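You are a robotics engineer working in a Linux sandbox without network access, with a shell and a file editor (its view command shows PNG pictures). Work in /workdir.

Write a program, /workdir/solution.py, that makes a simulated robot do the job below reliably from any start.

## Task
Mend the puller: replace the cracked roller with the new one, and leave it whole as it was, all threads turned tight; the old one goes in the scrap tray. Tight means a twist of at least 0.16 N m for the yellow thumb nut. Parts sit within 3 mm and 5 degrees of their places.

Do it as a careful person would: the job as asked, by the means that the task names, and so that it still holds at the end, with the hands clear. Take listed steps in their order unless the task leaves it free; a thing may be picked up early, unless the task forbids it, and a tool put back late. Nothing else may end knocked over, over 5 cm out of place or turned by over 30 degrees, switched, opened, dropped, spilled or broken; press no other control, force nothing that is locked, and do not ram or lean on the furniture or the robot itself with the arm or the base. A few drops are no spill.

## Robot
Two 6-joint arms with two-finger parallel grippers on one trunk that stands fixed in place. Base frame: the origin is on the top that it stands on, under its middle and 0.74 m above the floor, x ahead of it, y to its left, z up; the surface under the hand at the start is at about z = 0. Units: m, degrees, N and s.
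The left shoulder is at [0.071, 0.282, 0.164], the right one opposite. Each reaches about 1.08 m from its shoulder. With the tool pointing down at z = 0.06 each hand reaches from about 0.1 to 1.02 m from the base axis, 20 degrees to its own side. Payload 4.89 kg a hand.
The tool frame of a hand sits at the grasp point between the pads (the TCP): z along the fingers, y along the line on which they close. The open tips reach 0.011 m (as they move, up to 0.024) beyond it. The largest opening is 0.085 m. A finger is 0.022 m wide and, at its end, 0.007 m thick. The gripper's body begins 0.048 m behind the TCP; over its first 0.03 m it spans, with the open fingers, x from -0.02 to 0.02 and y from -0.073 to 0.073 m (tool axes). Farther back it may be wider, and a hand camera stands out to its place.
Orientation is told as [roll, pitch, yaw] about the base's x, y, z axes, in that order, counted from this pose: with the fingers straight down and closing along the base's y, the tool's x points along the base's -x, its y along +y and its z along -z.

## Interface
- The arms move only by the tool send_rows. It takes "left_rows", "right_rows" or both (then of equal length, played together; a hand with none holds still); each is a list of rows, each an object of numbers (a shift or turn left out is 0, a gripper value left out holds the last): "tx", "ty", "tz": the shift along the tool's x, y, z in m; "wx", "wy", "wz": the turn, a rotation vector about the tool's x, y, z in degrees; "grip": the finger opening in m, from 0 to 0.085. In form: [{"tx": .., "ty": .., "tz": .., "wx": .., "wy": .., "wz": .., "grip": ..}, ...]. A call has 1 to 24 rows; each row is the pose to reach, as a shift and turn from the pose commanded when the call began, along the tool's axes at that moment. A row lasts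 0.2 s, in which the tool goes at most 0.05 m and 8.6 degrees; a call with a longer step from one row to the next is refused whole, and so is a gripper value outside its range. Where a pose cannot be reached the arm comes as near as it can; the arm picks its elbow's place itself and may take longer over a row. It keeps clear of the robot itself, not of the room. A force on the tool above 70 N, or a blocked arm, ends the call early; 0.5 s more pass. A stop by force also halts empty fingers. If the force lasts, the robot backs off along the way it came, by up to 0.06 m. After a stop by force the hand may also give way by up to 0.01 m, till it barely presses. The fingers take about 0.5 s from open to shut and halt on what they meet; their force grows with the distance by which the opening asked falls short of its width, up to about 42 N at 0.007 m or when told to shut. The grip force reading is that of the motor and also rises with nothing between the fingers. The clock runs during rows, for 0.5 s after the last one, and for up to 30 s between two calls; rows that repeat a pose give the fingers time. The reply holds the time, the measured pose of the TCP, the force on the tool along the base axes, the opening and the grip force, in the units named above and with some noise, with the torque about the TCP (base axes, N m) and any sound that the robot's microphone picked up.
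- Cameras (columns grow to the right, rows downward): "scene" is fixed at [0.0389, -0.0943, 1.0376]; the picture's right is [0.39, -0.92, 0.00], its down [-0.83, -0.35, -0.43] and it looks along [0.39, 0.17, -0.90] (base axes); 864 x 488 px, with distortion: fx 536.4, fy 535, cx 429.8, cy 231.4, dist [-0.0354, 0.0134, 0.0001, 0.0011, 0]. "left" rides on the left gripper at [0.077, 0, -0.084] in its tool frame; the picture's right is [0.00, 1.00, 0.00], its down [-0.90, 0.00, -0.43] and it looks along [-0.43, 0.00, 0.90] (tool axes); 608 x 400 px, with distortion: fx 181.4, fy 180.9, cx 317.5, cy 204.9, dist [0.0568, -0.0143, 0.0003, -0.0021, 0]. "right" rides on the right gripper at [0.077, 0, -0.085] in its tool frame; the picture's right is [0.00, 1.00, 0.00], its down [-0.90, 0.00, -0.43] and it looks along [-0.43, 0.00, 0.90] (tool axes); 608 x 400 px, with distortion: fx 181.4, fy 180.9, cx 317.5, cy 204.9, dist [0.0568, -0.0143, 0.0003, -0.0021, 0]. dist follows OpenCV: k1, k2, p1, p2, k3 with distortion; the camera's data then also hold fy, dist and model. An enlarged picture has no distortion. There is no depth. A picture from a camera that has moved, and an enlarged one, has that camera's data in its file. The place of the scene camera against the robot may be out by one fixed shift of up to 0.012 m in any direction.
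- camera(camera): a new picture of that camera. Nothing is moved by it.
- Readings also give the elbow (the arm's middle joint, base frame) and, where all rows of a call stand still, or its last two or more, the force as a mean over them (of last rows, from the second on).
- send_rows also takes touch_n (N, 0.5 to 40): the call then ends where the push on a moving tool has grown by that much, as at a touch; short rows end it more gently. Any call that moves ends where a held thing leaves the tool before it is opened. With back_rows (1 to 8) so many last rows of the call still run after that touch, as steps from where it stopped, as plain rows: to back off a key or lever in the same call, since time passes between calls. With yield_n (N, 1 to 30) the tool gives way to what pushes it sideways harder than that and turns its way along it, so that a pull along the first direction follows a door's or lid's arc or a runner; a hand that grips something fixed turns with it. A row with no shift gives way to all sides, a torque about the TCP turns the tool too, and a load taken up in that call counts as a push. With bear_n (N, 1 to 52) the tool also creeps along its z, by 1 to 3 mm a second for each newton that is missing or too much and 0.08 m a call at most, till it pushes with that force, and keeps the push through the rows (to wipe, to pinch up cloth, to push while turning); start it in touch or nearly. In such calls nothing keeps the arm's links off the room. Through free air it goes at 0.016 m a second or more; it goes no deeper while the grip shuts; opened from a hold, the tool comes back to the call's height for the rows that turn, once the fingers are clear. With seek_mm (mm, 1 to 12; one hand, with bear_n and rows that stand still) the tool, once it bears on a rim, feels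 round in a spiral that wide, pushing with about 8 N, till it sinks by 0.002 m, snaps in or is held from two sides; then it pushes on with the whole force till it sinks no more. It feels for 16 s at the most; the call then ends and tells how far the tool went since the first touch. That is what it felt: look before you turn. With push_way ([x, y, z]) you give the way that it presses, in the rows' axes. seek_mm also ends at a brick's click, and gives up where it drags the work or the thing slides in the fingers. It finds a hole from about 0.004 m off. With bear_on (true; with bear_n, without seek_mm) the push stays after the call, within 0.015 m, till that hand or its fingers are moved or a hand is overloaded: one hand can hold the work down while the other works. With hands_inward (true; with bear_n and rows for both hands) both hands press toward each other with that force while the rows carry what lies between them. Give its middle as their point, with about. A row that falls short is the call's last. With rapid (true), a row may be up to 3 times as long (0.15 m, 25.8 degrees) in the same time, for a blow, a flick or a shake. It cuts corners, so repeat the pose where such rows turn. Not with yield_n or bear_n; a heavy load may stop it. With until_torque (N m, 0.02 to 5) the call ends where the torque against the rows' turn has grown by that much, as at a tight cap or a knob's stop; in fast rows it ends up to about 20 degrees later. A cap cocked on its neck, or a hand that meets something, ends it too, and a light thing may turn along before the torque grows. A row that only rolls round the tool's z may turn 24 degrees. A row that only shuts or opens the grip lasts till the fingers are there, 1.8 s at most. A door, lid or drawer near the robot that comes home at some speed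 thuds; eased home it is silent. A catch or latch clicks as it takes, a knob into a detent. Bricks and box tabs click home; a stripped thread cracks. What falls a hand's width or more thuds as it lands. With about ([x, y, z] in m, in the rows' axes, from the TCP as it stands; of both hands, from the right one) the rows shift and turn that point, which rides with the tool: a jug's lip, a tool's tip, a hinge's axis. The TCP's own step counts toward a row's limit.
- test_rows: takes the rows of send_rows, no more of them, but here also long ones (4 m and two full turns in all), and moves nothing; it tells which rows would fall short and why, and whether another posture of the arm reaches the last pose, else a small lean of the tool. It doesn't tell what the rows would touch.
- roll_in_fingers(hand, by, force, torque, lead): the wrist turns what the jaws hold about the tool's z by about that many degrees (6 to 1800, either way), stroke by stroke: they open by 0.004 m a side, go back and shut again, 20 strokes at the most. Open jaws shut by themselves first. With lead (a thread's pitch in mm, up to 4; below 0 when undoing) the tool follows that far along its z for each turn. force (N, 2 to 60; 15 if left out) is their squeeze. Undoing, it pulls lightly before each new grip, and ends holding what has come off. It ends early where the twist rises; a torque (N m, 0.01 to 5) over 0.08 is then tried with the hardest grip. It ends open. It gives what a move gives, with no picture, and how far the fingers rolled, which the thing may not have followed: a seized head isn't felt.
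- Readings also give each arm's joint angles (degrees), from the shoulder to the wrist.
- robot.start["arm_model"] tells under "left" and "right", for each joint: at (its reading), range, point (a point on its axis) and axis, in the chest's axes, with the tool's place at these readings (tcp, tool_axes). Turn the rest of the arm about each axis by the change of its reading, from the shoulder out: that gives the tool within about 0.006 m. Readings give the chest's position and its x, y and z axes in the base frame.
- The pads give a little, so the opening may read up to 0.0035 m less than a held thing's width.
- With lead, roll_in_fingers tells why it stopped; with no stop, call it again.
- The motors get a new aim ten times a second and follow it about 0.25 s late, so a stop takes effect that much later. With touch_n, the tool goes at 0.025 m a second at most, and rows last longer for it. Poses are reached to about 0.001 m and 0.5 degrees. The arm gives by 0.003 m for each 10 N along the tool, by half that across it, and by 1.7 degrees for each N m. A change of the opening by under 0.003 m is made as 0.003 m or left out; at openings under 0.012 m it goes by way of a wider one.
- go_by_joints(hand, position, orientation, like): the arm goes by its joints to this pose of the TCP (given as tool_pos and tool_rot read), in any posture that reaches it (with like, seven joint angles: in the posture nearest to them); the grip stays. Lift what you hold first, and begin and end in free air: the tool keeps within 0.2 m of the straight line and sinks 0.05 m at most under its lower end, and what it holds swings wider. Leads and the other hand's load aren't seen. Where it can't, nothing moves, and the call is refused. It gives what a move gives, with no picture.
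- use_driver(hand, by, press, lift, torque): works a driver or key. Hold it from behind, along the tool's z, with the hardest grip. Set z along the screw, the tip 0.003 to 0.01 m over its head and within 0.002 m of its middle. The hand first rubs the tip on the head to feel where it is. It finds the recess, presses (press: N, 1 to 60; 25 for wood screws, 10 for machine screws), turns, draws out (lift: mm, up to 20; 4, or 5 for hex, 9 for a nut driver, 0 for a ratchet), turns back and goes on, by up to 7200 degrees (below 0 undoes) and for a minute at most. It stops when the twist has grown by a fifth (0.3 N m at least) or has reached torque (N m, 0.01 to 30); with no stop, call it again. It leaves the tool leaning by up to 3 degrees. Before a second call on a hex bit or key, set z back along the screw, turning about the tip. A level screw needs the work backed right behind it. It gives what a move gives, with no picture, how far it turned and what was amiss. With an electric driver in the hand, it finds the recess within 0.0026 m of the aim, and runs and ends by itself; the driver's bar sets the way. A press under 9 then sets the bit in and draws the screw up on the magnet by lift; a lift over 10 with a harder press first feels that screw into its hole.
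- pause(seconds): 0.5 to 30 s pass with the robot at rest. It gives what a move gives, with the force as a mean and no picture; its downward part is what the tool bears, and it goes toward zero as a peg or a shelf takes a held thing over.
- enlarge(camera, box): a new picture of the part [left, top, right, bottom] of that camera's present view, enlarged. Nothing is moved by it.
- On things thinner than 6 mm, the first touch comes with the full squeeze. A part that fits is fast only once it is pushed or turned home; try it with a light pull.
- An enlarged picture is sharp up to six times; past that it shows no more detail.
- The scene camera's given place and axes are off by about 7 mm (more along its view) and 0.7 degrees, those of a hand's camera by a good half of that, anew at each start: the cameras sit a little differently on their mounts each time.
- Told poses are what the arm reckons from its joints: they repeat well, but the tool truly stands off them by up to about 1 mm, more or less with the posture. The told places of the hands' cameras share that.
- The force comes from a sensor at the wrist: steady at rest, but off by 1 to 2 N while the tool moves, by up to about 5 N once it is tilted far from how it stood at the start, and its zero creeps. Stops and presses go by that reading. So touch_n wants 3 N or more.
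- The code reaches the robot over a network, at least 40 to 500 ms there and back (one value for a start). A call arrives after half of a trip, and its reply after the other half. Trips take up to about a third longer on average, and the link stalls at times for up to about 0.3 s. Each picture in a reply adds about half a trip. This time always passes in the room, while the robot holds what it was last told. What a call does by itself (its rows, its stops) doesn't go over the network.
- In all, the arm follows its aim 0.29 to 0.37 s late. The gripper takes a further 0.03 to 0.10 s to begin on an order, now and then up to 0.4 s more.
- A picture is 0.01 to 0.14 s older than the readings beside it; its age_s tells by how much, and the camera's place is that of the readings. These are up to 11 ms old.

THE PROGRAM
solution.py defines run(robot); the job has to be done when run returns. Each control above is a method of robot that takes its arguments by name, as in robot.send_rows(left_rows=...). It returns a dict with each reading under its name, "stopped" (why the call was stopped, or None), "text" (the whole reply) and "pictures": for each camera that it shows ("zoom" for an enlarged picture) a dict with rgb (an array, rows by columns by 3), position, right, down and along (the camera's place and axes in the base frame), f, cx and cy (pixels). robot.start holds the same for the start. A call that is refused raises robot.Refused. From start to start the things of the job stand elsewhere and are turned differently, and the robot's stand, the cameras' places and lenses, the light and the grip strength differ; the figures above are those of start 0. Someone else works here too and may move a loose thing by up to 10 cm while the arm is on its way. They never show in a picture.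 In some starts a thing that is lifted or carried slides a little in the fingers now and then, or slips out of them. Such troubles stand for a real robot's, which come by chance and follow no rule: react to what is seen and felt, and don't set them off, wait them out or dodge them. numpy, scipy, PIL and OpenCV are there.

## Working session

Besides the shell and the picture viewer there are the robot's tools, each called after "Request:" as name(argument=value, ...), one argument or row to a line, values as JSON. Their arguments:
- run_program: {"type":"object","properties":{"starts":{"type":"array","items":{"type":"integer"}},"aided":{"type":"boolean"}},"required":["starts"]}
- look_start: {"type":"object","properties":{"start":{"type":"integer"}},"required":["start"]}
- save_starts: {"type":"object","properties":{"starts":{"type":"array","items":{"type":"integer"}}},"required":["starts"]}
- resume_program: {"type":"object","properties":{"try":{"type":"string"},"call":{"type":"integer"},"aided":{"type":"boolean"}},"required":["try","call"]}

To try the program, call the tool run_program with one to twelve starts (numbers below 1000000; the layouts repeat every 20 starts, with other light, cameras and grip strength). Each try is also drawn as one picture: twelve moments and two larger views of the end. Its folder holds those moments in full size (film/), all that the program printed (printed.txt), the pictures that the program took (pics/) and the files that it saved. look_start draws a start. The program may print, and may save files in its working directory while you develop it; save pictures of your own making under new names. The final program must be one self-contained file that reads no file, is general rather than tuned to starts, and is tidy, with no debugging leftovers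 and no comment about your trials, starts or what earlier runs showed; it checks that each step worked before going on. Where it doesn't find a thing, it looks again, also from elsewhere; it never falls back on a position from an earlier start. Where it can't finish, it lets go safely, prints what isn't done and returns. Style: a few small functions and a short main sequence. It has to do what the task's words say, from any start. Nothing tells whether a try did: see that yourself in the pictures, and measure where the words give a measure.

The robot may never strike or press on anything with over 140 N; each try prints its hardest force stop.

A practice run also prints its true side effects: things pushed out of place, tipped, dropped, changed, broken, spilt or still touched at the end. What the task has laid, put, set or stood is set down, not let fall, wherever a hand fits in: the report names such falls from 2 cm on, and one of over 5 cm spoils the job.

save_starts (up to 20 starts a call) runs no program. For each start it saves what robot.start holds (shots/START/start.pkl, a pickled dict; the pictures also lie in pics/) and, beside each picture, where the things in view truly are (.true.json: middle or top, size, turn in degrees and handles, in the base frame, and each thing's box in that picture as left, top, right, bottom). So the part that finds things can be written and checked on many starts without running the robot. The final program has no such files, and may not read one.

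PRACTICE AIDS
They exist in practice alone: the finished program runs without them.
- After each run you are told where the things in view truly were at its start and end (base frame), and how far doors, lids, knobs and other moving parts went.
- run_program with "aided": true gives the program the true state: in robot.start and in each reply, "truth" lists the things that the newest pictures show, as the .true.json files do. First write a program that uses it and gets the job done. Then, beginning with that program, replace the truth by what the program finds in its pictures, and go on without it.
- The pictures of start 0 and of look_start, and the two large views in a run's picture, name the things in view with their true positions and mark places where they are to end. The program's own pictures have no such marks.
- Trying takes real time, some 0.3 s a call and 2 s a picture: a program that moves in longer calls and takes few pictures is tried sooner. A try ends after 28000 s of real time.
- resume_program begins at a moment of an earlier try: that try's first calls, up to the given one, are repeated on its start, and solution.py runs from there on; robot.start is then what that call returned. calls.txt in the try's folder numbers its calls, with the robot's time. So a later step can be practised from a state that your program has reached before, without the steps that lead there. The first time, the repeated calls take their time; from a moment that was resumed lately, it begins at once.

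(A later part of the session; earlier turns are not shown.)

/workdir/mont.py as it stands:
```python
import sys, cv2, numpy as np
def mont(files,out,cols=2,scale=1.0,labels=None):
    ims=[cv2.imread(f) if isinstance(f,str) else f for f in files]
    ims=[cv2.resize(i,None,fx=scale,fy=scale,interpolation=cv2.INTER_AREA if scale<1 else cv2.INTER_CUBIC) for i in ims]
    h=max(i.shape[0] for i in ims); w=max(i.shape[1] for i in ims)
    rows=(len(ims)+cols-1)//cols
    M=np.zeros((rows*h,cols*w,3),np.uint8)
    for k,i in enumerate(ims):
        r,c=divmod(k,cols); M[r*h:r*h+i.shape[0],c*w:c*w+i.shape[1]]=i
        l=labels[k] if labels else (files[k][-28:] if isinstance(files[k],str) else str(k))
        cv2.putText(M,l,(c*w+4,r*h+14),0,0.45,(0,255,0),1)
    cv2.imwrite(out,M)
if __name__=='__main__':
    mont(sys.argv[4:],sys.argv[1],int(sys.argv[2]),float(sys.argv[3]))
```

Request:
run_program(
  starts=[11,10,18],
  aided=true,
)

```text
start 11: the program ran to its end; ended at 68 s after 119 calls; force stops 0; side effects: none; picture: runs/041_start11/film.png
truly, at the start (base frame, m): new roller middle [0.05, 0.21, 0.02], turned -44.0 degrees; guide flange middle [0.2, -0.026, 0.098], turned -90.0 degrees; yellow thumb nut middle [0.2, -0.026, 0.114], turned -90.0 degrees; cracked roller middle [0.2, -0.026, 0.07], turned -90.0 degrees; scrap tray top [0.2, -0.32, 0.004], turned 90.0 degrees; leaflet middle [0.496, -0.183, 0.133], turned -90.0 degrees; thread cone middle [0.353, -0.45, 0.068], turned 3.0 degrees
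truly, at the end (base frame, m): new roller middle [0.05, 0.21, 0.02], turned -44.0 degrees; guide flange middle [0.2, -0.026, 0.098], turned -90.0 degrees; yellow thumb nut middle [0.2, -0.026, 0.114], turned -90.0 degrees; cracked roller middle [0.2, -0.026, 0.07], turned -90.0 degrees; scrap tray top [0.2, -0.32, 0.004], turned 90.0 degrees; leaflet middle [0.496, -0.183, 0.133], turned -90.0 degrees; thread cone middle [0.353, -0.45, 0.068], turned 3.0 degrees
park right t 2.1 pos [0.4999, -0.2898, 0.4] [0.3, 0.0, 0.1] F [-0.3, 0.7, -0.9] T [-0.05, -0.05, -0.03] op 0.0851 0.0 J [-0.6, -6.7, 0.0, 88.5, 81.8, 89.7, -0.7] stop None
left tray -90 [False] left hand would fall short: row 1, 2 (row 1: the arm would meet the other arm; short by 0.005 m and 1.0 degrees; no clear posture reaches the last pose from here; it does with the tool turned by [0.0,
left tray -45 [False] left hand would fall short: row 2 (row 2: the arm would meet the other arm; short by 0.111 m and 0.0 degrees; no clear posture reaches the last pose from here; it does with the tool turned by [-11.0, 
left tray 0 [False] left hand would fall short: row 2 (row 2: the arm would meet the other arm; short by 0.134 m and 0.0 degrees; no clear posture reaches the last pose from here; it does with the tool turned by [-21.0, 
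left tray 45 [False] left hand would fall short: row 2 (row 2: the arm would meet the other arm; short by 0.117 m and 0.0 degrees; no clear posture reaches the last pose from here; it does with the tool turned by [-15.0, 
left tray 90 [False] left hand would fall short: row 1, 2 (row 1: the arm would meet the other arm; short by 0.012 m and 3.0 degrees; no clear posture reaches the last pose from here; it does with the tool turned by [-11.
felt left t 30.7 pos [0.2005, -0.0259, 0.1335] [-0.1, 0.1, 90.2] F [0.2, 0.2, 0.0] T [-0.03, 0.02, 0.0] op 0.03 36.8 J [55.9, 2.5, 0.0, 120.5, 123.1, 90.0, 146.0] stop None
felt left t 40.0 pos [0.2004, -0.0258, 0.1333] [-0.1, 0.1, 0.1] F [0.3, -0.1, -0.2] T [0.03, 0.01, 0.01] op 0.03 37.0 J [55.8, 2.5, 0.0, 120.5, 123.0, 89.9, 55.9] stop None
felt left t 49.5 pos [0.2005, -0.0261, 0.1327] [0.0, -0.1, -90.0] F [-0.5, -0.1, 0.6] T [0.01, 0.04, 0.02] op 0.03 37.4 J [55.8, 2.6, 0.0, 120.5, 123.2, 89.9, -34.1] stop None
left roller -150 [0, 0, 1, 0, 1]
left roller -120 [0, 0, 1, 0, 1]
left roller -90 [0, 0, 1, 0, 1]
left roller -60 [0, 0, 1, 0, 1]
left roller -30 [0, 0, 0, 0, 1]
left roller 0 [0, 0, 0, 0, 0]
left roller 30 [0, 1, 0, 1, 0]
left roller 60 [0, 1, 0, 1, 0]
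left roller 90 [0, 1, 0, 1, 0]
left roller 120 [0, 1, 0, 0, 0]
left roller 150 [0, 0, 0, 0, 0]

start 10: the program ran to its end; ended at 103 s after 119 calls; force stops 0; side effects: none; picture: runs/041_start10/film.png
truly, at the start (base frame, m): new roller middle [0.213, 0.344, 0.02], turned 154.0 degrees; guide flange middle [0.3, 0.074, 0.098], turned -90.0 degrees; yellow thumb nut middle [0.3, 0.074, 0.114], turned -90.0 degrees; cracked roller middle [0.3, 0.074, 0.07], turned -90.0 degrees; scrap tray top [0.3, -0.22, 0.004], turned 90.0 degrees; leaflet middle [0.545, -0.027, 0.133], turned -77.0 degrees; thread cone middle [0.453, -0.35, 0.068], turned 3.0 degrees
truly, at the end (base frame, m): new roller middle [0.213, 0.344, 0.02], turned 154.0 degrees; guide flange middle [0.3, 0.074, 0.098], turned -90.0 degrees; yellow thumb nut middle [0.3, 0.074, 0.114], turned -90.0 degrees; cracked roller middle [0.3, 0.074, 0.07], turned -90.0 degrees; scrap tray top [0.3, -0.22, 0.004], turned 90.0 degrees; thread cone middle [0.453, -0.35, 0.068], turned 3.0 degrees; leaflet middle [0.545, -0.027, 0.133], turned -77.0 degrees; scrap tray middle [0.3, -0.22, 0.015], turned -90.0 degrees
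park right t 3.5 pos [0.4995, -0.2901, 0.3997] [0.2, 0.0, 0.1] F [-0.7, -0.7, -0.1] T [0.08, -0.09, 0.0] op 0.085 0.0 J [-0.7, -6.8, 0.0, 88.6, 81.8, 89.8, -0.7] stop None
left tray -90 [True] every row is in reach
left tray -45 [True] every row is in reach
left tray 0 [True] every row is in reach
left tray 45 [True] every row is in reach
left tray 90 [True] every row is in reach
felt left t 44.0 pos [0.3001, 0.0738, 0.1335] [-0.1, 0.3, 90.2] F [0.8, 0.0, 0.5] T [0.0, 0.11, 0.01] op 0.03 38.2 J [36.6, -4.2, 0.0, 127.1, 123.1, 89.9, 126.8] stop None
felt left t 55.5 pos [0.3, 0.0744, 0.1329] [-0.1, -0.1, 0.2] F [0.2, 0.0, 0.6] T [0.01, 0.03, 0.01] op 0.03 38.7 J [36.6, -4.1, 0.0, 127.1, 123.1, 90.0, 36.8] stop None
felt left t 67.3 pos [0.2999, 0.0741, 0.1333] [-0.2, -0.2, -89.8] F [0.6, 0.1, -0.1] T [-0.02, 0.09, 0.04] op 0.03 39.0 J [36.6, -4.1, 0.0, 126.9, 122.8, 89.8, -53.3] stop None
STOP left t 76.1 pos [0.2148, 0.3388, 0.1896] [-0.3, 0.0, -1.6] F [0.4, -0.3, -0.1] T [0.04, 0.04, 0.02] op 0.0846 0.0 J [-23.0, -61.9, 0.0, 142.0, 79.9, 89.8, -24.6] stop None
     ["left hand out of reach, approached as far as the arm can: row 12 (row 12: the arm would meet the robot's body; short by 0.005 m and 1.0 degrees)"]
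STOP left t 78.6 pos [0.2141, 0.3394, 0.1886] [-0.2, 0.1, -2.7] F [0.5, 0.1, 0.5] T [-0.01, 0.07, 0.02] op 0.0846 0.1 J [-23.2, -62.1, 0.0, 142.1, 79.8, 89.9, -25.9] stop None
     ["left hand out of reach, approached as far as the arm can: row 1 (row 1: the arm would meet the robot's body; short by 0.003 m and 6.0 degrees)"]
left roller -150 [0, 0, 0, 0, 0]
left roller -120 [0, 0, 0, 0, 0]
left roller -90 [0, 0, 0, 0, 1]
left roller -60 [0, 0, 0, 0, 1]
left roller -30 [0, 0, 1, 0, 1]
left roller 0 [0, 0, 0, 0, 1]
left roller 30 [0, 0, 0, 0, 0]
left roller 60 [0, 0, 0, 0, 0]
left roller 90 [0, 0, 0, 1, 0]
left roller 120 [0, 0, 0, 1, 0]
left roller 150 [0, 1, 0, 1, 0]

start 18: the program ran to its end; ended at 97 s after 119 calls; force stops 0; side effects: none; picture: runs/041_start18/film.png
truly, at the start (base frame, m): new roller middle [0.163, 0.274, 0.02], turned 131.0 degrees; guide flange middle [0.15, 0.124, 0.098], turned -90.0 degrees; yellow thumb nut middle [0.15, 0.124, 0.114], turned -90.0 degrees; cracked roller middle [0.15, 0.124, 0.07], turned -90.0 degrees; scrap tray top [0.15, -0.17, 0.004], turned 90.0 degrees; leaflet middle [0.415, -0.008, 0.133], turned -93.0 degrees
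truly, at the end (base frame, m): new roller middle [0.163, 0.274, 0.02], turned 131.0 degrees; guide flange middle [0.15, 0.124, 0.098], turned -90.0 degrees; yellow thumb nut middle [0.15, 0.124, 0.114], turned -90.0 degrees; cracked roller middle [0.15, 0.124, 0.07], turned -90.0 degrees; scrap tray top [0.15, -0.17, 0.004], turned 90.0 degrees; leaflet middle [0.415, -0.008, 0.133], turned -93.0 degrees; thread cone middle [0.303, -0.3, 0.068], turned 3.0 degrees
park right t 3.6 pos [0.5002, -0.2903, 0.4] [0.2, 0.0, 0.0] F [0.4, -0.1, -0.4] T [0.0, 0.07, 0.0] op 0.0851 0.1 J [-0.7, -6.7, 0.0, 88.5, 81.8, 89.8, -0.7] stop None
left tray -90 [True] every row is in reach
left tray -45 [False] left hand would fall short: row 1, 2 (row 1: the arm would meet the other arm; short by 0.012 m and 2.0 degrees; no clear posture reaches the last pose from here; it does with the tool turned by [-11.
left tray 0 [True] every row is in reach
left tray 45 [False] left hand would fall short: row 2 (row 2: the arm would meet the other arm; short by 0.148 m and 0.0 degrees; no clear posture reaches the last pose from here; it does with the tool turned by [-30.0, 
left tray 90 [False] left hand would fall short: row 2 (row 2: the arm would meet the other arm; short by 0.06 m and 0.0 degrees; no clear posture reaches the last pose from here; it does with the tool turned by [-15.0, 0
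felt left t 41.7 pos [0.1499, 0.1244, 0.1328] [0.0, 0.0, 90.1] F [0.5, -0.1, 1.5] T [0.03, 0.02, 0.01] op 0.03 39.6 J [47.5, -23.7, 0.0, 140.7, 117.1, 90.1, 137.6] stop None
felt left t 53.0 pos [0.1493, 0.1243, 0.133] [0.0, 0.0, 0.0] F [0.4, 0.0, 0.9] T [0.06, 0.03, 0.02] op 0.03 39.9 J [47.5, -23.7, 0.0, 140.7, 117.1, 90.0, 47.5] stop None
felt left t 64.3 pos [0.1498, 0.1241, 0.1331] [0.0, 0.0, -90.0] F [0.0, 0.1, 0.4] T [-0.01, -0.01, 0.04] op 0.03 39.6 J [47.4, -23.7, 0.0, 140.7, 117.0, 89.9, -42.6] stop None
STOP left t 76.4 pos [0.1627, 0.2737, 0.1718] [0.0, 0.1, -36.5] F [0.4, -0.4, 0.7] T [0.05, 0.07, 0.02] op 0.0848 0.1 J [6.5, -60.8, 0.0, 144.5, 83.7, 90.1, -30.0] stop None
     ["left hand out of reach, approached as far as the arm can: row 6 (row 6: the arm would meet the robot's body; short by 0.004 m and 8.0 degrees)"]
left roller -150 [0, 0, 0, 0, 0]
left roller -120 [0, 0, 0, 0, 1]
left roller -90 [0, 0, 0, 0, 1]
left roller -60 [0, 0, 1, 0, 1]
left roller -30 [0, 0, 0, 0, 1]
left roller 0 [0, 0, 0, 0, 0]
left roller 30 [0, 0, 0, 0, 0]
left roller 60 [0, 0, 0, 1, 0]
left roller 90 [0, 0, 0, 1, 0]
left roller 120 [0, 1, 0, 1, 0]
left roller 150 [0, 0, 0, 0, 0]
```

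Request:
run_program(
  starts=[101,102,103,104,105,107,108,109,112,113,114,117],
  aided=true,
)

```text
start 101: the program ran to its end; ended at 87 s after 119 calls; force stops 0; side effects: none; picture: runs/042_start101/film.png
truly, at the start (base frame, m): new roller middle [0.373, 0.108, 0.02], turned 21.0 degrees; guide flange middle [0.25, 0.074, 0.098], turned -90.0 degrees; yellow thumb nut middle [0.25, 0.074, 0.114], turned -90.0 degrees; cracked roller middle [0.25, 0.074, 0.07], turned -90.0 degrees; scrap tray top [0.25, -0.22, 0.004], turned 90.0 degrees; leaflet middle [0.54, -0.061, 0.133], turned -89.0 degrees; thread cone middle [0.403, -0.35, 0.068], turned 3.0 degrees
truly, at the end (base frame, m): new roller middle [0.373, 0.108, 0.02], turned 21.0 degrees; guide flange middle [0.25, 0.074, 0.098], turned -90.0 degrees; yellow thumb nut middle [0.25, 0.074, 0.114], turned -90.0 degrees; cracked roller middle [0.25, 0.074, 0.07], turned -90.0 degrees; scrap tray top [0.25, -0.22, 0.004], turned 90.0 degrees; leaflet middle [0.54, -0.061, 0.133], turned -89.0 degrees; thread cone middle [0.403, -0.35, 0.068], turned 3.0 degrees; scrap tray middle [0.25, -0.22, 0.015], turned -90.0 degrees
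park right t 2.6 pos [0.4998, -0.2895, 0.4] [0.1, -0.2, -0.1] F [0.0, 0.4, 0.4] T [-0.02, 0.02, -0.02] op 0.0851 0.1 J [-0.5, -6.8, 0.0, 88.7, 82.1, 89.9, -0.5] stop None
left tray -90 [True] every row is in reach
left tray -45 [True] every row is in reach
left tray 0 [True] every row is in reach
left tray 45 [True] every row is in reach
left tray 90 [True] every row is in reach
felt left t 38.0 pos [0.2494, 0.0741, 0.1326] [0.1, -0.1, 90.0] F [-3.5, -0.6, 1.3] T [0.05, 0.04, 0.01] op 0.0301 34.9 J [41.4, -8.1, 0.0, 130.4, 122.2, 90.0, 131.4] stop None
felt left t 49.0 pos [0.2496, 0.074, 0.1327] [0.1, 0.0, 0.1] F [0.1, -0.2, 0.5] T [0.01, 0.01, 0.02] op 0.0301 34.8 J [41.5, -8.1, 0.0, 130.5, 122.4, 90.1, 41.6] stop None
felt left t 59.9 pos [0.2495, 0.074, 0.1323] [-0.3, -0.1, -90.0] F [-4.1, -0.8, 0.8] T [0.08, -0.04, 0.02] op 0.0301 34.7 J [41.3, -8.0, 0.0, 130.5, 122.3, 89.8, -48.7] stop None
left roller -150 [1, 1, 1, 1, 1]
left roller -120 [1, 1, 1, 1, 1]
left roller -90 [1, 1, 1, 1, 1]
left roller -60 [1, 1, 1, 1, 1]
left roller -30 [1, 1, 1, 1, 1]
left roller 0 [1, 1, 1, 1, 1]
left roller 30 [1, 1, 1, 1, 1]
left roller 60 [1, 1, 1, 1, 1]
left roller 90 [1, 1, 1, 1, 1]
left roller 120 [1, 1, 1, 1, 1]
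left roller 150 [0, 0, 0, 0, 0]

start 102: the program ran to its end; ended at 84 s after 119 calls; force stops 0; side effects: none; picture: runs/042_start102/film.png
truly, at the start (base frame, m): new roller middle [0.18, 0.127, 0.02], turned 170.0 degrees; guide flange middle [0.3, 0.024, 0.098], turned -90.0 degrees; yellow thumb nut middle [0.3, 0.024, 0.114], turned -90.0 degrees; cracked roller middle [0.3, 0.024, 0.07], turned -90.0 degrees; scrap tray top [0.3, -0.27, 0.004], turned 90.0 degrees; leaflet middle [0.546, 0.105, 0.133], turned -80.0 degrees; thread cone middle [0.453, -0.4, 0.068], turned 3.0 degrees; scrap tray middle [0.3, -0.27, 0.015], turned -90.0 degrees
truly, at the end (base frame, m): new roller middle [0.18, 0.127, 0.02], turned 170.0 degrees; guide flange middle [0.3, 0.024, 0.098], turned -90.0 degrees; yellow thumb nut middle [0.3, 0.024, 0.114], turned -90.0 degrees; cracked roller middle [0.3, 0.024, 0.07], turned -90.0 degrees; scrap tray top [0.3, -0.27, 0.004], turned 90.0 degrees; leaflet middle [0.546, 0.105, 0.133], turned -80.0 degrees; thread cone middle [0.453, -0.4, 0.068], turned 3.0 degrees; scrap tray middle [0.3, -0.27, 0.015], turned -90.0 degrees
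park right t 2.3 pos [0.4994, -0.29, 0.4004] [0.3, -0.1, 0.0] F [0.2, 0.2, 0.3] T [-0.03, 0.04, 0.0] op 0.0851 0.0 J [-0.7, -6.8, 0.0, 88.6, 81.8, 89.7, -0.6] stop None
left tray -90 [True] every row is in reach
left tray -45 [True] every row is in reach
left tray 0 [True] every row is in reach
left tray 45 [True] every row is in reach
left tray 90 [True] every row is in reach
felt left t 37.0 pos [0.2999, 0.0237, 0.133] [-0.2, 0.0, 90.2] F [0.1, -0.5, 2.3] T [0.11, 0.03, -0.01] op 0.0301 40.8 J [42.0, 1.9, 0.0, 121.1, 123.2, 90.1, 132.2] stop None
felt left t 47.6 pos [0.2998, 0.0241, 0.1332] [-0.2, -0.1, 0.2] F [0.9, -0.4, 2.0] T [0.09, 0.15, 0.03] op 0.0301 40.6 J [41.9, 1.8, 0.0, 121.2, 123.3, 89.9, 42.2] stop None
felt left t 57.6 pos [0.3002, 0.0238, 0.133] [0.1, -0.1, -89.8] F [1.0, 0.0, 2.2] T [0.02, 0.05, 0.01] op 0.0301 41.0 J [42.0, 1.9, 0.0, 121.1, 123.2, 90.0, -47.8] stop None
left roller -150 [1, 1, 1, 1, 1]
left roller -120 [1, 1, 1, 1, 1]
left roller -90 [1, 1, 1, 0, 1]
left roller -60 [1, 0, 1, 0, 1]
left roller -30 [1, 1, 1, 0, 1]
left roller 0 [1, 1, 1, 1, 1]
left roller 30 [1, 1, 1, 1, 1]
left roller 60 [1, 1, 1, 1, 1]
left roller 90 [1, 1, 1, 1, 0]
left roller 120 [1, 1, 0, 1, 0]
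left roller 150 [1, 1, 1, 1, 0]

start 103: the program ran to its end; ended at 64 s after 119 calls; force stops 0; side effects: none; picture: runs/042_start103/film.png
truly, at the start (base frame, m): new roller middle [0.215, 0.143, 0.02], turned -180.0 degrees; guide flange middle [0.25, -0.026, 0.098], turned -90.0 degrees; yellow thumb nut middle [0.25, -0.026, 0.114], turned -90.0 degrees; cracked roller middle [0.25, -0.026, 0.07], turned -90.0 degrees; scrap tray top [0.25, -0.32, 0.004], turned 90.0 degrees; leaflet middle [0.571, 0.042, 0.133], turned -91.0 degrees; thread cone middle [0.403, -0.45, 0.068], turned 3.0 degrees; scrap tray middle [0.25, -0.32, 0.015], turned -90.0 degrees
truly, at the end (base frame, m): new roller middle [0.215, 0.143, 0.02], turned -180.0 degrees; guide flange middle [0.25, -0.026, 0.098], turned -90.0 degrees; yellow thumb nut middle [0.25, -0.026, 0.114], turned -90.0 degrees; cracked roller middle [0.25, -0.026, 0.07], turned -90.0 degrees; scrap tray top [0.25, -0.32, 0.004], turned 90.0 degrees; leaflet middle [0.571, 0.042, 0.133], turned -91.0 degrees; thread cone middle [0.403, -0.45, 0.068], turned 3.0 degrees
park right t 2.5 pos [0.4997, -0.2903, 0.4004] [0.1, 0.0, -0.1] F [-0.6, -0.8, -0.2] T [0.12, -0.09, 0.0] op 0.0852 0.0 J [-0.6, -6.7, 0.0, 88.5, 81.7, 89.9, -0.6] stop None
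left tray -90 [True] every row is in reach
left tray -45 [True] every row is in reach
left tray 0 [True] every row is in reach
left tray 45 [True] every row is in reach
left tray 90 [True] every row is in reach
felt left t 30.3 pos [0.25, -0.0263, 0.1332] [-0.1, 0.0, 89.8] F [0.9, 0.6, 1.4] T [-0.08, 0.13, 0.01] op 0.03 39.5 J [50.9, 4.9, 0.0, 117.9, 122.9, 90.1, 140.7] stop None
felt left t 39.6 pos [0.2502, -0.0255, 0.1331] [-0.2, 0.1, 0.0] F [0.4, 0.1, 0.9] T [-0.01, 0.05, 0.01] op 0.03 39.2 J [50.7, 4.8, 0.0, 118.0, 122.9, 89.8, 50.7] stop None
felt left t 48.6 pos [0.25, -0.0257, 0.1335] [0.0, 0.0, -89.9] F [1.1, -1.0, 1.5] T [0.1, 0.02, 0.01] op 0.03 39.9 J [50.9, 4.9, 0.0, 117.8, 122.7, 90.0, -39.0] stop None
left roller -150 [1, 1, 1, 1, 1]
left roller -120 [1, 1, 1, 1, 1]
left roller -90 [1, 1, 1, 0, 1]
left roller -60 [1, 0, 1, 0, 1]
left roller -30 [1, 1, 1, 0, 1]
left roller 0 [1, 1, 1, 1, 1]
left roller 30 [1, 1, 1, 1, 1]
left roller 60 [1, 1, 1, 1, 1]
left roller 90 [1, 1, 1, 1, 0]
left roller 120 [1, 1, 0, 1, 0]
left roller 150 [1, 1, 1, 1, 0]

start 104: the program ran to its end; ended at 94 s after 119 calls; force stops 0; side effects: none; picture: runs/042_start104/film.png
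truly, at the start (base frame, m): new roller middle [0.244, 0.246, 0.02], turned 52.0 degrees; guide flange middle [0.3, 0.074, 0.098], turned -90.0 degrees; yellow thumb nut middle [0.3, 0.074, 0.114], turned -90.0 degrees; cracked roller middle [0.3, 0.074, 0.07], turned -90.0 degrees; scrap tray top [0.3, -0.22, 0.004], turned 90.0 degrees; leaflet middle [0.564, -0.008, 0.133], turned -106.0 degrees; thread cone middle [0.453, -0.35, 0.068], turned 3.0 degrees; scrap tray middle [0.3, -0.22, 0.015], turned -90.0 degrees
truly, at the end (base frame, m): new roller middle [0.244, 0.246, 0.02], turned 52.0 degrees; guide flange middle [0.3, 0.074, 0.098], turned -90.0 degrees; yellow thumb nut middle [0.3, 0.074, 0.114], turned -90.0 degrees; cracked roller middle [0.3, 0.074, 0.07], turned -90.0 degrees; scrap tray top [0.3, -0.22, 0.004], turned 90.0 degrees; thread cone middle [0.453, -0.35, 0.068], turned 3.0 degrees; leaflet middle [0.564, -0.008, 0.133], turned -106.0 degrees; scrap tray middle [0.3, -0.22, 0.015], turned -90.0 degrees
park right t 3.1 pos [0.4994, -0.2901, 0.4008] [0.2, -0.1, 0.0] F [-0.1, 0.1, 0.3] T [-0.02, 0.01, -0.01] op 0.085 0.0 J [-0.6, -6.8, 0.0, 88.5, 81.8, 89.8, -0.6] stop None
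left tray -90 [True] every row is in reach
left tray -45 [True] every row is in reach
left tray 0 [True] every row is in reach
left tray 45 [True] every row is in reach
left tray 90 [True] every row is in reach
felt left t 40.2 pos [0.3001, 0.074, 0.1331] [0.0, 0.1, 90.0] F [-1.0, 0.3, 0.5] T [-0.06, -0.08, -0.01] op 0.03 37.5 J [36.7, -4.1, 0.0, 127.0, 122.9, 89.9, 126.6] stop None
felt left t 51.2 pos [0.3, 0.0738, 0.1337] [-0.1, 0.0, 0.2] F [-0.5, 0.1, -0.3] T [-0.04, -0.08, 0.01] op 0.03 37.6 J [36.6, -4.1, 0.0, 126.9, 122.9, 89.9, 36.8] stop None
felt left t 62.2 pos [0.3003, 0.0745, 0.1337] [-0.2, 0.0, -90.0] F [-0.7, 0.2, 0.3] T [-0.02, -0.09, -0.01] op 0.03 37.8 J [36.5, -4.1, 0.0, 126.8, 122.6, 89.9, -53.5] stop None
left roller -150 [1, 1, 0, 1, 0]
left roller -120 [1, 1, 1, 0, 1]
left roller -90 [1, 0, 1, 0, 1]
left roller -60 [1, 0, 1, 0, 1]
left roller -30 [1, 0, 1, 0, 1]
left roller 0 [1, 0, 1, 0, 1]
left roller 30 [1, 0, 1, 0, 1]
left roller 60 [1, 1, 1, 1, 0]
left roller 90 [1, 1, 0, 1, 0]
left roller 120 [1, 1, 0, 1, 0]
left roller 150 [0, 0, 0, 0, 0]

start 105: the program ran to its end; ended at 72 s after 119 calls; force stops 0; side effects: none; picture: runs/042_start105/film.png
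truly, at the start (base frame, m): new roller middle [0.138, 0.084, 0.02], turned -60.0 degrees; guide flange middle [0.25, 0.074, 0.098], turned -90.0 degrees; yellow thumb nut middle [0.25, 0.074, 0.114], turned -90.0 degrees; cracked roller middle [0.25, 0.074, 0.07], turned -90.0 degrees; scrap tray top [0.25, -0.22, 0.004], turned 90.0 degrees; leaflet middle [0.504, 0.08, 0.133], turned -94.0 degrees; thread cone middle [0.403, -0.35, 0.068], turned 3.0 degrees; scrap tray middle [0.25, -0.22, 0.015], turned -90.0 degrees
truly, at the end (base frame, m): new roller middle [0.138, 0.084, 0.02], turned -60.0 degrees; guide flange middle [0.25, 0.074, 0.098], turned -90.0 degrees; yellow thumb nut middle [0.25, 0.074, 0.114], turned -90.0 degrees; cracked roller middle [0.25, 0.074, 0.07], turned -90.0 degrees; scrap tray top [0.25, -0.22, 0.004], turned 90.0 degrees; scrap tray middle [0.25, -0.22, 0.015], turned -90.0 degrees; thread cone middle [0.403, -0.35, 0.068], turned 3.0 degrees; leaflet middle [0.504, 0.08, 0.133], turned -94.0 degrees
park right t 2.6 pos [0.4998, -0.2896, 0.3998] [0.2, 0.0, 0.0] F [-0.2, 0.6, -0.3] T [-0.09, -0.01, -0.03] op 0.0852 0.1 J [-0.6, -6.7, 0.0, 88.5, 81.8, 89.8, -0.6] stop None
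left tray -90 [True] every row is in reach
left tray -45 [True] every row is in reach
left tray 0 [True] every row is in reach
left tray 45 [True] every row is in reach
left tray 90 [True] every row is in reach
felt left t 32.6 pos [0.2502, 0.0745, 0.1327] [0.0, 0.1, 89.9] F [-0.1, -0.4, 0.6] T [0.03, -0.06, 0.04] op 0.03 41.1 J [41.2, -8.2, 0.0, 130.6, 122.5, 89.9, 131.1] stop None
felt left t 42.7 pos [0.2504, 0.0737, 0.1333] [-0.2, 0.0, 0.0] F [-0.1, -4.5, 0.3] T [0.05, -0.05, 0.03] op 0.03 41.0 J [41.3, -8.1, 0.0, 130.5, 122.5, 89.9, 41.4] stop None
felt left t 53.3 pos [0.2504, 0.074, 0.1331] [0.0, -0.2, -90.0] F [2.2, 0.1, 1.6] T [-0.09, -0.07, -0.01] op 0.03 41.0 J [41.2, -8.2, 0.0, 130.6, 122.5, 89.8, -48.8] stop None
left roller -150 [1, 1, 1, 1, 1]
left roller -120 [1, 1, 1, 1, 1]
left roller -90 [1, 1, 1, 0, 1]
left roller -60 [1, 1, 1, 0, 1]
left roller -30 [1, 1, 1, 1, 1]
left roller 0 [1, 1, 1, 1, 1]
left roller 30 [1, 1, 1, 0, 1]
left roller 60 [1, 1, 1, 1, 1]
left roller 90 [1, 1, 1, 1, 0]
left roller 120 [1, 1, 1, 1, 0]
left roller 150 [1, 1, 1, 1, 1]

start 107: the program ran to its end; ended at 76 s after 119 calls; force stops 0; side effects: none; picture: runs/042_start107/film.png
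truly, at the start (base frame, m): new roller middle [0.333, 0.173, 0.02], turned -170.0 degrees; guide flange middle [0.25, 0.074, 0.098], turned -90.0 degrees; yellow thumb nut middle [0.25, 0.074, 0.114], turned -90.0 degrees; cracked roller middle [0.25, 0.074, 0.07], turned -90.0 degrees; scrap tray top [0.25, -0.22, 0.004], turned 90.0 degrees; leaflet middle [0.494, 0.081, 0.133], turned -85.0 degrees; thread cone middle [0.403, -0.35, 0.068], turned 3.0 degrees
truly, at the end (base frame, m): new roller middle [0.333, 0.173, 0.02], turned -170.0 degrees; guide flange middle [0.25, 0.074, 0.098], turned -90.0 degrees; yellow thumb nut middle [0.25, 0.074, 0.114], turned -90.0 degrees; cracked roller middle [0.25, 0.074, 0.07], turned -90.0 degrees; scrap tray top [0.25, -0.22, 0.004], turned 90.0 degrees; leaflet middle [0.494, 0.081, 0.133], turned -85.0 degrees; thread cone middle [0.403, -0.35, 0.068], turned 3.0 degrees; scrap tray middle [0.25, -0.22, 0.015], turned -90.0 degrees
park right t 2.9 pos [0.5, -0.2908, 0.4002] [0.2, 0.0, 0.1] F [0.0, 0.5, -0.2] T [-0.09, 0.0, -0.02] op 0.0851 0.1 J [-0.7, -6.7, 0.0, 88.5, 81.8, 89.8, -0.8] stop None
left tray -90 [True] every row is in reach
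left tray -45 [True] every row is in reach
left tray 0 [True] every row is in reach
left tray 45 [True] every row is in reach
left tray 90 [True] every row is in reach
felt left t 33.8 pos [0.25, 0.0742, 0.1333] [-0.1, 0.1, 89.9] F [2.2, 0.0, 1.2] T [0.0, -0.02, 0.0] op 0.03 32.5 J [41.4, -8.2, 0.0, 130.5, 122.4, 90.0, 131.2] stop None
felt left t 44.0 pos [0.2499, 0.0742, 0.1333] [-0.2, 0.0, 0.0] F [0.2, 0.2, 0.5] T [-0.02, 0.02, 0.02] op 0.03 32.7 J [41.3, -8.2, 0.0, 130.6, 122.4, 89.9, 41.3] stop None
felt left t 54.1 pos [0.2501, 0.0741, 0.1335] [-0.1, 0.0, -90.1] F [3.9, 0.6, 0.5] T [0.0, 0.01, 0.0] op 0.03 32.8 J [41.4, -8.1, 0.0, 130.3, 122.1, 90.0, -48.7] stop None
left roller -150 [1, 1, 1, 1, 1]
left roller -120 [1, 1, 1, 1, 1]
left roller -90 [1, 1, 1, 1, 1]
left roller -60 [1, 1, 1, 0, 1]
left roller -30 [1, 1, 1, 0, 1]
left roller 0 [1, 1, 1, 1, 1]
left roller 30 [1, 1, 1, 1, 1]
left roller 60 [1, 1, 1, 1, 1]
left roller 90 [1, 1, 1, 1, 1]
left roller 120 [1, 1, 1, 1, 0]
left roller 150 [0, 0, 0, 0, 0]

start 108: the program ran to its end; ended at 57 s after 119 calls; force stops 0; side effects: none; picture: runs/042_start108/film.png
truly, at the start (base frame, m): new roller middle [0.387, 0.253, 0.02], turned 10.0 degrees; guide flange middle [0.3, 0.124, 0.098], turned -90.0 degrees; yellow thumb nut middle [0.3, 0.124, 0.114], turned -90.0 degrees; cracked roller middle [0.3, 0.124, 0.07], turned -90.0 degrees; scrap tray top [0.3, -0.17, 0.004], turned 90.0 degrees; thread cone middle [0.453, -0.3, 0.068], turned 3.0 degrees; leaflet middle [0.547, 0.197, 0.133], turned -94.0 degrees; scrap tray middle [0.3, -0.17, 0.015], turned -90.0 degrees
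truly, at the end (base frame, m): new roller middle [0.387, 0.253, 0.02], turned 10.0 degrees; guide flange middle [0.3, 0.124, 0.098], turned -90.0 degrees; yellow thumb nut middle [0.3, 0.124, 0.114], turned -90.0 degrees; cracked roller middle [0.3, 0.124, 0.07], turned -90.0 degrees; scrap tray top [0.3, -0.17, 0.004], turned 90.0 degrees; leaflet middle [0.547, 0.197, 0.133], turned -94.0 degrees; thread cone middle [0.453, -0.3, 0.068], turned 3.0 degrees
park right t 2.7 pos [0.5, -0.2902, 0.3996] [0.3, -0.1, 0.0] F [-0.7, 0.9, 0.2] T [-0.13, -0.08, 0.01] op 0.0852 0.0 J [-0.7, -6.8, 0.0, 88.7, 82.0, 89.7, -0.8] stop None
left tray -90 [True] every row is in reach
left tray -45 [True] every row is in reach
left tray 0 [True] every row is in reach
left tray 45 [True] every row is in reach
left tray 90 [True] every row is in reach
felt left t 27.5 pos [0.2998, 0.1241, 0.1329] [0.0, 0.1, 89.8] F [-3.1, 0.3, 1.1] T [-0.02, 0.02, -0.01] op 0.03 42.6 J [30.3, -10.4, 0.0, 132.3, 121.9, 90.0, 120.1] stop None
felt left t 36.0 pos [0.3003, 0.1241, 0.1329] [-0.2, 0.0, -0.1] F [0.0, 0.4, 1.2] T [-0.06, 0.03, 0.0] op 0.03 42.9 J [30.2, -10.4, 0.0, 132.3, 122.0, 89.8, 30.1] stop None
felt left t 44.1 pos [0.2996, 0.1239, 0.1332] [-0.2, -0.2, -89.8] F [-3.0, 0.4, 1.5] T [-0.09, 0.23, -0.02] op 0.03 42.7 J [30.2, -10.4, 0.0, 132.3, 121.8, 89.7, -59.6] stop None
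left roller -150 [1, 1, 1, 1, 1]
left roller -120 [1, 1, 1, 1, 1]
left roller -90 [1, 1, 1, 1, 1]
left roller -60 [1, 1, 1, 1, 1]
left roller -30 [1, 1, 1, 0, 1]
left roller 0 [1, 1, 1, 0, 1]
left roller 30 [1, 1, 1, 1, 1]
left roller 60 [1, 1, 1, 1, 1]
left roller 90 [1, 1, 1, 1, 1]
left roller 120 [1, 1, 1, 1, 1]
left roller 150 [0, 0, 0, 0, 0]

start 109: the program ran to its end; ended at 61 s after 119 calls; force stops 0; side effects: none; picture: runs/042_start109/film.png
truly, at the start (base frame, m): new roller middle [0.18, 0.023, 0.02], turned 49.0 degrees; guide flange middle [0.3, 0.074, 0.098], turned -90.0 degrees; yellow thumb nut middle [0.3, 0.074, 0.114], turned -90.0 degrees; cracked roller middle [0.3, 0.074, 0.07], turned -90.0 degrees; scrap tray top [0.3, -0.22, 0.004], turned 90.0 degrees; thread cone middle [0.453, -0.35, 0.068], turned 3.0 degrees; leaflet middle [0.516, 0.104, 0.133], turned -95.0 degrees; scrap tray middle [0.3, -0.22, 0.015], turned -90.0 degrees
truly, at the end (base frame, m): new roller middle [0.18, 0.023, 0.02], turned 49.0 degrees; guide flange middle [0.3, 0.074, 0.098], turned -90.0 degrees; yellow thumb nut middle [0.3, 0.074, 0.114], turned -90.0 degrees; cracked roller middle [0.3, 0.074, 0.07], turned -90.0 degrees; scrap tray top [0.3, -0.22, 0.004], turned 90.0 degrees; scrap tray middle [0.3, -0.22, 0.015], turned -90.0 degrees; leaflet middle [0.516, 0.104, 0.133], turned -95.0 degrees; thread cone middle [0.453, -0.35, 0.068], turned 3.0 degrees
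park right t 2.3 pos [0.4999, -0.2902, 0.3999] [0.1, -0.1, 0.0] F [0.3, -0.5, -0.1] T [0.06, 0.04, 0.0] op 0.0852 0.1 J [-0.6, -6.8, 0.0, 88.6, 82.0, 89.9, -0.6] stop None
left tray -90 [True] every row is in reach
left tray -45 [True] every row is in reach
left tray 0 [True] every row is in reach
left tray 45 [True] every row is in reach
left tray 90 [True] every row is in reach
felt left t 28.5 pos [0.3001, 0.0738, 0.1333] [-0.2, 0.3, 89.8] F [0.6, 0.0, 0.9] T [0.01, 0.02, 0.0] op 0.0299 31.9 J [36.6, -4.2, 0.0, 127.1, 123.2, 89.9, 126.4] stop None
felt left t 37.7 pos [0.3, 0.0739, 0.1328] [0.1, -0.3, 0.1] F [0.2, -0.2, 0.6] T [0.06, 0.02, -0.01] op 0.0299 31.7 J [36.8, -4.0, 0.0, 127.0, 123.1, 90.2, 36.9] stop None
felt left t 46.1 pos [0.3002, 0.0738, 0.1332] [0.0, 0.0, -89.8] F [0.1, -0.5, 0.9] T [0.07, 0.0, 0.01] op 0.0299 31.6 J [36.7, -4.0, 0.0, 126.8, 122.8, 90.0, -53.1] stop None
left roller -150 [1, 1, 1, 1, 1]
left roller -120 [1, 1, 1, 1, 1]
left roller -90 [1, 1, 1, 1, 1]
left roller -60 [1, 1, 1, 1, 1]
left roller -30 [1, 1, 1, 1, 1]
left roller 0 [1, 1, 1, 1, 1]
left roller 30 [1, 1, 1, 1, 1]
left roller 60 [1, 1, 1, 1, 1]
left roller 90 [1, 1, 1, 1, 1]
left roller 120 [1, 1, 1, 1, 1]
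left roller 150 [1, 1, 1, 1, 1]

start 112: the program ran to its end; ended at 70 s after 119 calls; force stops 0; side effects: none; picture: runs/042_start112/film.png
truly, at the start (base frame, m): new roller middle [0.356, 0.154, 0.02], turned 98.0 degrees; guide flange middle [0.25, 0.124, 0.098], turned -90.0 degrees; yellow thumb nut middle [0.25, 0.124, 0.114], turned -90.0 degrees; cracked roller middle [0.25, 0.124, 0.07], turned -90.0 degrees; scrap tray top [0.25, -0.17, 0.004], turned 90.0 degrees; leaflet middle [0.55, 0.163, 0.133], turned -94.0 degrees; thread cone middle [0.403, -0.3, 0.068], turned 3.0 degrees
truly, at the end (base frame, m): new roller middle [0.356, 0.154, 0.02], turned 98.0 degrees; guide flange middle [0.25, 0.124, 0.098], turned -90.0 degrees; yellow thumb nut middle [0.25, 0.124, 0.114], turned -90.0 degrees; cracked roller middle [0.25, 0.124, 0.07], turned -90.0 degrees; scrap tray top [0.25, -0.17, 0.004], turned 90.0 degrees; leaflet middle [0.55, 0.163, 0.133], turned -94.0 degrees; thread cone middle [0.403, -0.3, 0.068], turned 3.0 degrees; scrap tray middle [0.25, -0.17, 0.015], turned -90.0 degrees
park right t 3.1 pos [0.5003, -0.2904, 0.4007] [0.2, 0.0, 0.0] F [0.8, 0.0, 0.4] T [0.02, 0.14, 0.0] op 0.0851 0.1 J [-0.7, -6.7, 0.0, 88.4, 81.7, 89.8, -0.8] stop None
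left tray -90 [True] every row is in reach
left tray -45 [True] every row is in reach
left tray 0 [True] every row is in reach
left tray 45 [True] every row is in reach
left tray 90 [True] every row is in reach
felt left t 33.1 pos [0.2496, 0.1248, 0.1332] [-0.3, -0.1, 89.9] F [0.5, -0.5, 0.4] T [0.06, 0.05, -0.01] op 0.0299 44.7 J [35.0, -15.6, 0.0, 136.0, 120.6, 90.2, 124.8] stop None
felt left t 42.2 pos [0.2497, 0.1238, 0.1328] [-0.3, 0.0, 0.1] F [3.0, -3.0, 0.6] T [-0.1, -0.04, -0.02] op 0.0299 44.9 J [34.8, -15.5, 0.0, 136.0, 120.7, 89.8, 34.9] stop None
felt left t 52.0 pos [0.25, 0.1242, 0.133] [-0.1, -0.1, -90.1] F [0.1, -0.2, 0.5] T [0.05, 0.02, 0.0] op 0.0299 44.8 J [34.8, -15.4, 0.0, 135.8, 120.4, 89.9, -55.2] stop None
left roller -150 [1, 1, 1, 1, 1]
left roller -120 [1, 1, 1, 1, 1]
left roller -90 [1, 1, 1, 1, 1]
left roller -60 [1, 1, 1, 1, 1]
left roller -30 [1, 1, 1, 1, 1]
left roller 0 [1, 1, 1, 1, 1]
left roller 30 [1, 1, 1, 1, 1]
left roller 60 [1, 1, 1, 1, 1]
left roller 90 [1, 1, 1, 1, 1]
left roller 120 [1, 1, 1, 1, 1]
left roller 150 [0, 0, 0, 0, 0]

start 113: the program ran to its end; ended at 65 s after 119 calls; force stops 0; side effects: none; picture: runs/042_start113/film.png
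truly, at the start (base frame, m): new roller middle [0.214, 0.107, 0.02], turned 37.0 degrees; guide flange middle [0.3, 0.124, 0.098], turned -90.0 degrees; yellow thumb nut middle [0.3, 0.124, 0.114], turned -90.0 degrees; cracked roller middle [0.3, 0.124, 0.07], turned -90.0 degrees; scrap tray top [0.3, -0.17, 0.004], turned 90.0 degrees; leaflet middle [0.551, 0.053, 0.133], turned -85.0 degrees; thread cone middle [0.453, -0.3, 0.068], turned 3.0 degrees; scrap tray middle [0.3, -0.17, 0.015], turned -90.0 degrees
truly, at the end (base frame, m): new roller middle [0.214, 0.107, 0.02], turned 37.0 degrees; guide flange middle [0.3, 0.124, 0.098], turned -90.0 degrees; yellow thumb nut middle [0.3, 0.124, 0.114], turned -90.0 degrees; cracked roller middle [0.3, 0.124, 0.07], turned -90.0 degrees; scrap tray top [0.3, -0.17, 0.004], turned 90.0 degrees; scrap tray middle [0.3, -0.17, 0.015], turned -90.0 degrees; leaflet middle [0.551, 0.053, 0.133], turned -85.0 degrees; thread cone middle [0.453, -0.3, 0.068], turned 3.0 degrees
park right t 2.9 pos [0.4998, -0.2906, 0.4005] [0.2, -0.2, 0.1] F [0.0, -0.3, -0.2] T [0.05, 0.01, -0.01] op 0.0851 0.1 J [-0.7, -6.8, 0.0, 88.6, 82.0, 89.8, -0.7] stop None
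left tray -90 [True] every row is in reach
left tray -45 [True] every row is in reach
left tray 0 [True] every row is in reach
left tray 45 [True] every row is in reach
left tray 90 [True] every row is in reach
felt left t 32.0 pos [0.2997, 0.1244, 0.1332] [0.0, -0.1, 89.9] F [0.1, 0.3, 0.3] T [-0.1, 0.02, 0.01] op 0.0301 36.2 J [30.4, -10.4, 0.0, 132.2, 121.8, 90.1, 120.3] stop None
felt left t 41.0 pos [0.3001, 0.1239, 0.1334] [-0.2, -0.1, -0.2] F [0.2, -1.2, 0.4] T [-0.07, 0.01, 0.0] op 0.0301 36.6 J [30.3, -10.4, 0.0, 132.3, 122.0, 89.9, 30.1] stop None
felt left t 49.8 pos [0.2998, 0.1241, 0.1331] [0.1, 0.0, -89.9] F [0.5, -0.1, 0.0] T [-0.04, 0.08, 0.0] op 0.0301 36.7 J [30.4, -10.4, 0.0, 132.3, 122.0, 90.1, -59.5] stop None
left roller -150 [1, 1, 1, 1, 1]
left roller -120 [1, 1, 1, 1, 1]
left roller -90 [1, 1, 1, 0, 1]
left roller -60 [1, 1, 1, 0, 1]
left roller -30 [1, 1, 1, 0, 1]
left roller 0 [1, 1, 1, 1, 1]
left roller 30 [1, 1, 1, 1, 1]
left roller 60 [1, 1, 1, 1, 1]
left roller 90 [1, 1, 1, 1, 0]
left roller 120 [1, 1, 1, 1, 0]
left roller 150 [1, 1, 1, 1, 0]

start 114: the program ran to its end; ended at 62 s after 119 calls; force stops 0; side effects: none; picture: runs/042_start114/film.png
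truly, at the start (base frame, m): new roller middle [0.307, 0.069, 0.02], turned 44.0 degrees; guide flange middle [0.2, 0.024, 0.098], turned -90.0 degrees; yellow thumb nut middle [0.2, 0.024, 0.114], turned -90.0 degrees; cracked roller middle [0.2, 0.024, 0.07], turned -90.0 degrees; scrap tray top [0.2, -0.27, 0.004], turned 90.0 degrees; leaflet middle [0.503, 0.061, 0.133], turned -86.0 degrees; thread cone middle [0.353, -0.4, 0.068], turned 3.0 degrees
truly, at the end (base frame, m): new roller middle [0.307, 0.069, 0.02], turned 44.0 degrees; guide flange middle [0.2, 0.024, 0.098], turned -90.0 degrees; yellow thumb nut middle [0.2, 0.024, 0.114], turned -90.0 degrees; cracked roller middle [0.2, 0.024, 0.07], turned -90.0 degrees; scrap tray top [0.2, -0.27, 0.004], turned 90.0 degrees; leaflet middle [0.503, 0.061, 0.133], turned -86.0 degrees; scrap tray middle [0.2, -0.27, 0.015], turned -90.0 degrees; thread cone middle [0.353, -0.4, 0.068], turned 3.0 degrees
park right t 2.1 pos [0.4995, -0.2903, 0.4003] [0.1, -0.2, 0.0] F [0.0, 0.1, 0.2] T [0.0, 0.0, 0.0] op 0.0851 0.1 J [-0.6, -6.8, 0.0, 88.6, 82.0, 89.9, -0.6] stop None
left tray -90 [False] left hand would fall short: row 1, 2 (row 1: the arm would meet the other arm; short by 0.015 m and 5.0 degrees; no clear posture reaches the last pose from here; it does with the tool turned by [0.0,
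left tray -45 [False] left hand would fall short: row 2 (row 2: the arm would meet the other arm; short by 0.091 m and 0.0 degrees; another posture of the arm reaches the last pose)
left tray 0 [False] left hand would fall short: row 2 (row 2: the arm would meet the other arm; short by 0.145 m and 0.0 degrees; no clear posture reaches the last pose from here; it does with the tool turned by [-21.0, 
left tray 45 [False] left hand would fall short: row 2 (row 2: the arm would meet the other arm; short by 0.063 m and 0.0 degrees; no clear posture reaches the last pose from here; it does with the tool turned by [-11.0, 
left tray 90 [False] left hand would fall short: row 1, 2 (row 1: the arm would meet the other arm; short by 0.016 m and 5.0 degrees; no clear posture reaches the last pose from here; it does with the tool turned by [-11.
felt left t 28.6 pos [0.1999, 0.0241, 0.1329] [0.1, 0.1, 90.1] F [-0.8, -0.3, 0.6] T [-0.01, -0.06, 0.01] op 0.0299 45.1 J [51.9, -4.3, 0.0, 127.2, 123.0, 89.9, 141.9] stop None
felt left t 37.3 pos [0.1998, 0.024, 0.1331] [-0.1, 0.1, 0.2] F [0.3, 0.0, 0.8] T [-0.09, 0.01, 0.03] op 0.0299 44.3 J [51.8, -4.3, 0.0, 127.1, 122.9, 89.8, 52.0] stop None
felt left t 46.5 pos [0.2, 0.0237, 0.1331] [0.0, -0.1, -90.0] F [-0.3, -0.3, 0.8] T [0.0, 0.0, 0.01] op 0.0299 45.3 J [51.9, -4.2, 0.0, 127.1, 122.9, 89.9, -38.1] stop None
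left roller -150 [1, 1, 1, 1, 1]
left roller -120 [1, 1, 1, 1, 1]
left roller -90 [1, 1, 1, 1, 1]
left roller -60 [1, 1, 1, 1, 1]
left roller -30 [1, 1, 1, 1, 1]
left roller 0 [1, 1, 1, 1, 1]
left roller 30 [1, 1, 1, 1, 1]
left roller 60 [1, 1, 1, 1, 1]
left roller 90 [1, 1, 1, 1, 1]
left roller 120 [1, 1, 1, 1, 1]
left roller 150 [1, 1, 1, 1, 1]

start 117: the program ran to its end; ended at 66 s after 119 calls; force stops 0; side effects: none; picture: runs/042_start117/film.png
truly, at the start (base frame, m): new roller middle [0.104, 0.051, 0.02], turned -65.0 degrees; guide flange middle [0.2, 0.024, 0.098], turned -90.0 degrees; yellow thumb nut middle [0.2, 0.024, 0.114], turned -90.0 degrees; cracked roller middle [0.2, 0.024, 0.07], turned -90.0 degrees; scrap tray top [0.2, -0.27, 0.004], turned 90.0 degrees; leaflet middle [0.462, -0.118, 0.133], turned -100.0 degrees; thread cone middle [0.353, -0.4, 0.068], turned 3.0 degrees; scrap tray middle [0.2, -0.27, 0.015], turned -90.0 degrees
truly, at the end (base frame, m): new roller middle [0.104, 0.051, 0.02], turned -65.0 degrees; guide flange middle [0.2, 0.024, 0.098], turned -90.0 degrees; yellow thumb nut middle [0.2, 0.024, 0.114], turned -90.0 degrees; cracked roller middle [0.2, 0.024, 0.07], turned -90.0 degrees; scrap tray top [0.2, -0.27, 0.004], turned 90.0 degrees; leaflet middle [0.462, -0.118, 0.133], turned -100.0 degrees; scrap tray middle [0.2, -0.27, 0.015], turned -90.0 degrees; thread cone middle [0.353, -0.4, 0.068], turned 3.0 degrees
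park right t 2.1 pos [0.5, -0.2902, 0.3996] [0.1, 0.0, 0.1] F [0.4, -0.2, 0.2] T [0.04, 0.05, 0.0] op 0.0853 0.1 J [-0.6, -6.7, 0.0, 88.6, 81.9, 89.9, -0.7] stop None
left tray -90 [False] left hand would fall short: row 1, 2 (row 1: the arm would meet the other arm; short by 0.016 m and 5.0 degrees; no clear posture reaches the last pose from here; it does with the tool turned by [0.0,
left tray -45 [False] left hand would fall short: row 2 (row 2: the arm would meet the other arm; short by 0.093 m and 0.0 degrees; another posture of the arm reaches the last pose)
left tray 0 [False] left hand would fall short: row 2 (row 2: the arm would meet the other arm; short by 0.145 m and 0.0 degrees; no clear posture reaches the last pose from here; it does with the tool turned by [-21.0, 
left tray 45 [False] left hand would fall short: row 2 (row 2: the arm would meet the other arm; short by 0.065 m and 0.0 degrees; no clear posture reaches the last pose from here; it does with the tool turned by [-11.0, 
left tray 90 [False] left hand would fall short: row 1, 2 (row 1: the arm would meet the other arm; short by 0.017 m and 5.0 degrees; no clear posture reaches the last pose from here; it does with the tool turned by [-11.
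felt left t 30.6 pos [0.2, 0.0241, 0.1334] [-0.1, 0.2, 90.1] F [-0.2, -0.1, 1.0] T [0.03, -0.03, 0.0] op 0.0301 41.0 J [51.9, -4.3, 0.0, 127.2, 123.1, 89.9, 142.0] stop None
felt left t 40.0 pos [0.1998, 0.0241, 0.1332] [0.0, -0.1, 0.1] F [0.2, 2.6, 1.0] T [0.06, -0.01, 0.02] op 0.0301 42.0 J [52.0, -4.3, 0.0, 127.1, 122.9, 90.1, 52.1] stop None
felt left t 49.5 pos [0.1999, 0.024, 0.1332] [-0.1, -0.2, -89.8] F [0.1, 0.0, 0.9] T [0.03, 0.0, 0.02] op 0.0301 41.5 J [51.8, -4.3, 0.0, 127.1, 122.9, 89.8, -38.0] stop None
left roller -150 [1, 1, 1, 1, 0]
left roller -120 [1, 1, 1, 1, 1]
left roller -90 [1, 1, 1, 0, 1]
left roller -60 [1, 1, 1, 0, 1]
left roller -30 [1, 1, 1, 0, 1]
left roller 0 [1, 1, 1, 0, 1]
left roller 30 [1, 0, 1, 0, 1]
left roller 60 [1, 1, 1, 0, 1]
left roller 90 [1, 1, 1, 1, 0]
left roller 120 [0, 0, 0, 0, 0]
left roller 150 [1, 1, 1, 1, 0]
```

```bash
cd /workdir && cat > dat.py <<'EOF'
import pickle,glob,numpy as np,cv2
from mont import mont
def load(pat):
    return {d.split('/')[1]:pickle.load(open(d,'rb')) for d in sorted(glob.glob(f'runs/{pat}/data.pkl'))}
def bgr(p): return p['rgb'][:,:,::-1].copy()
EOF
python3 -c "
from dat import *
D=load('04[12]_*')
ks=list(D)
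mont([bgr(D[k][0]['full']) for k in ks],'v/a.png',4,0.7,ks)
mont([bgr(D[k][1]['full']) for k in ks],'v/b.png',4,0.7,ks)
"
```

```text
(no output)
```

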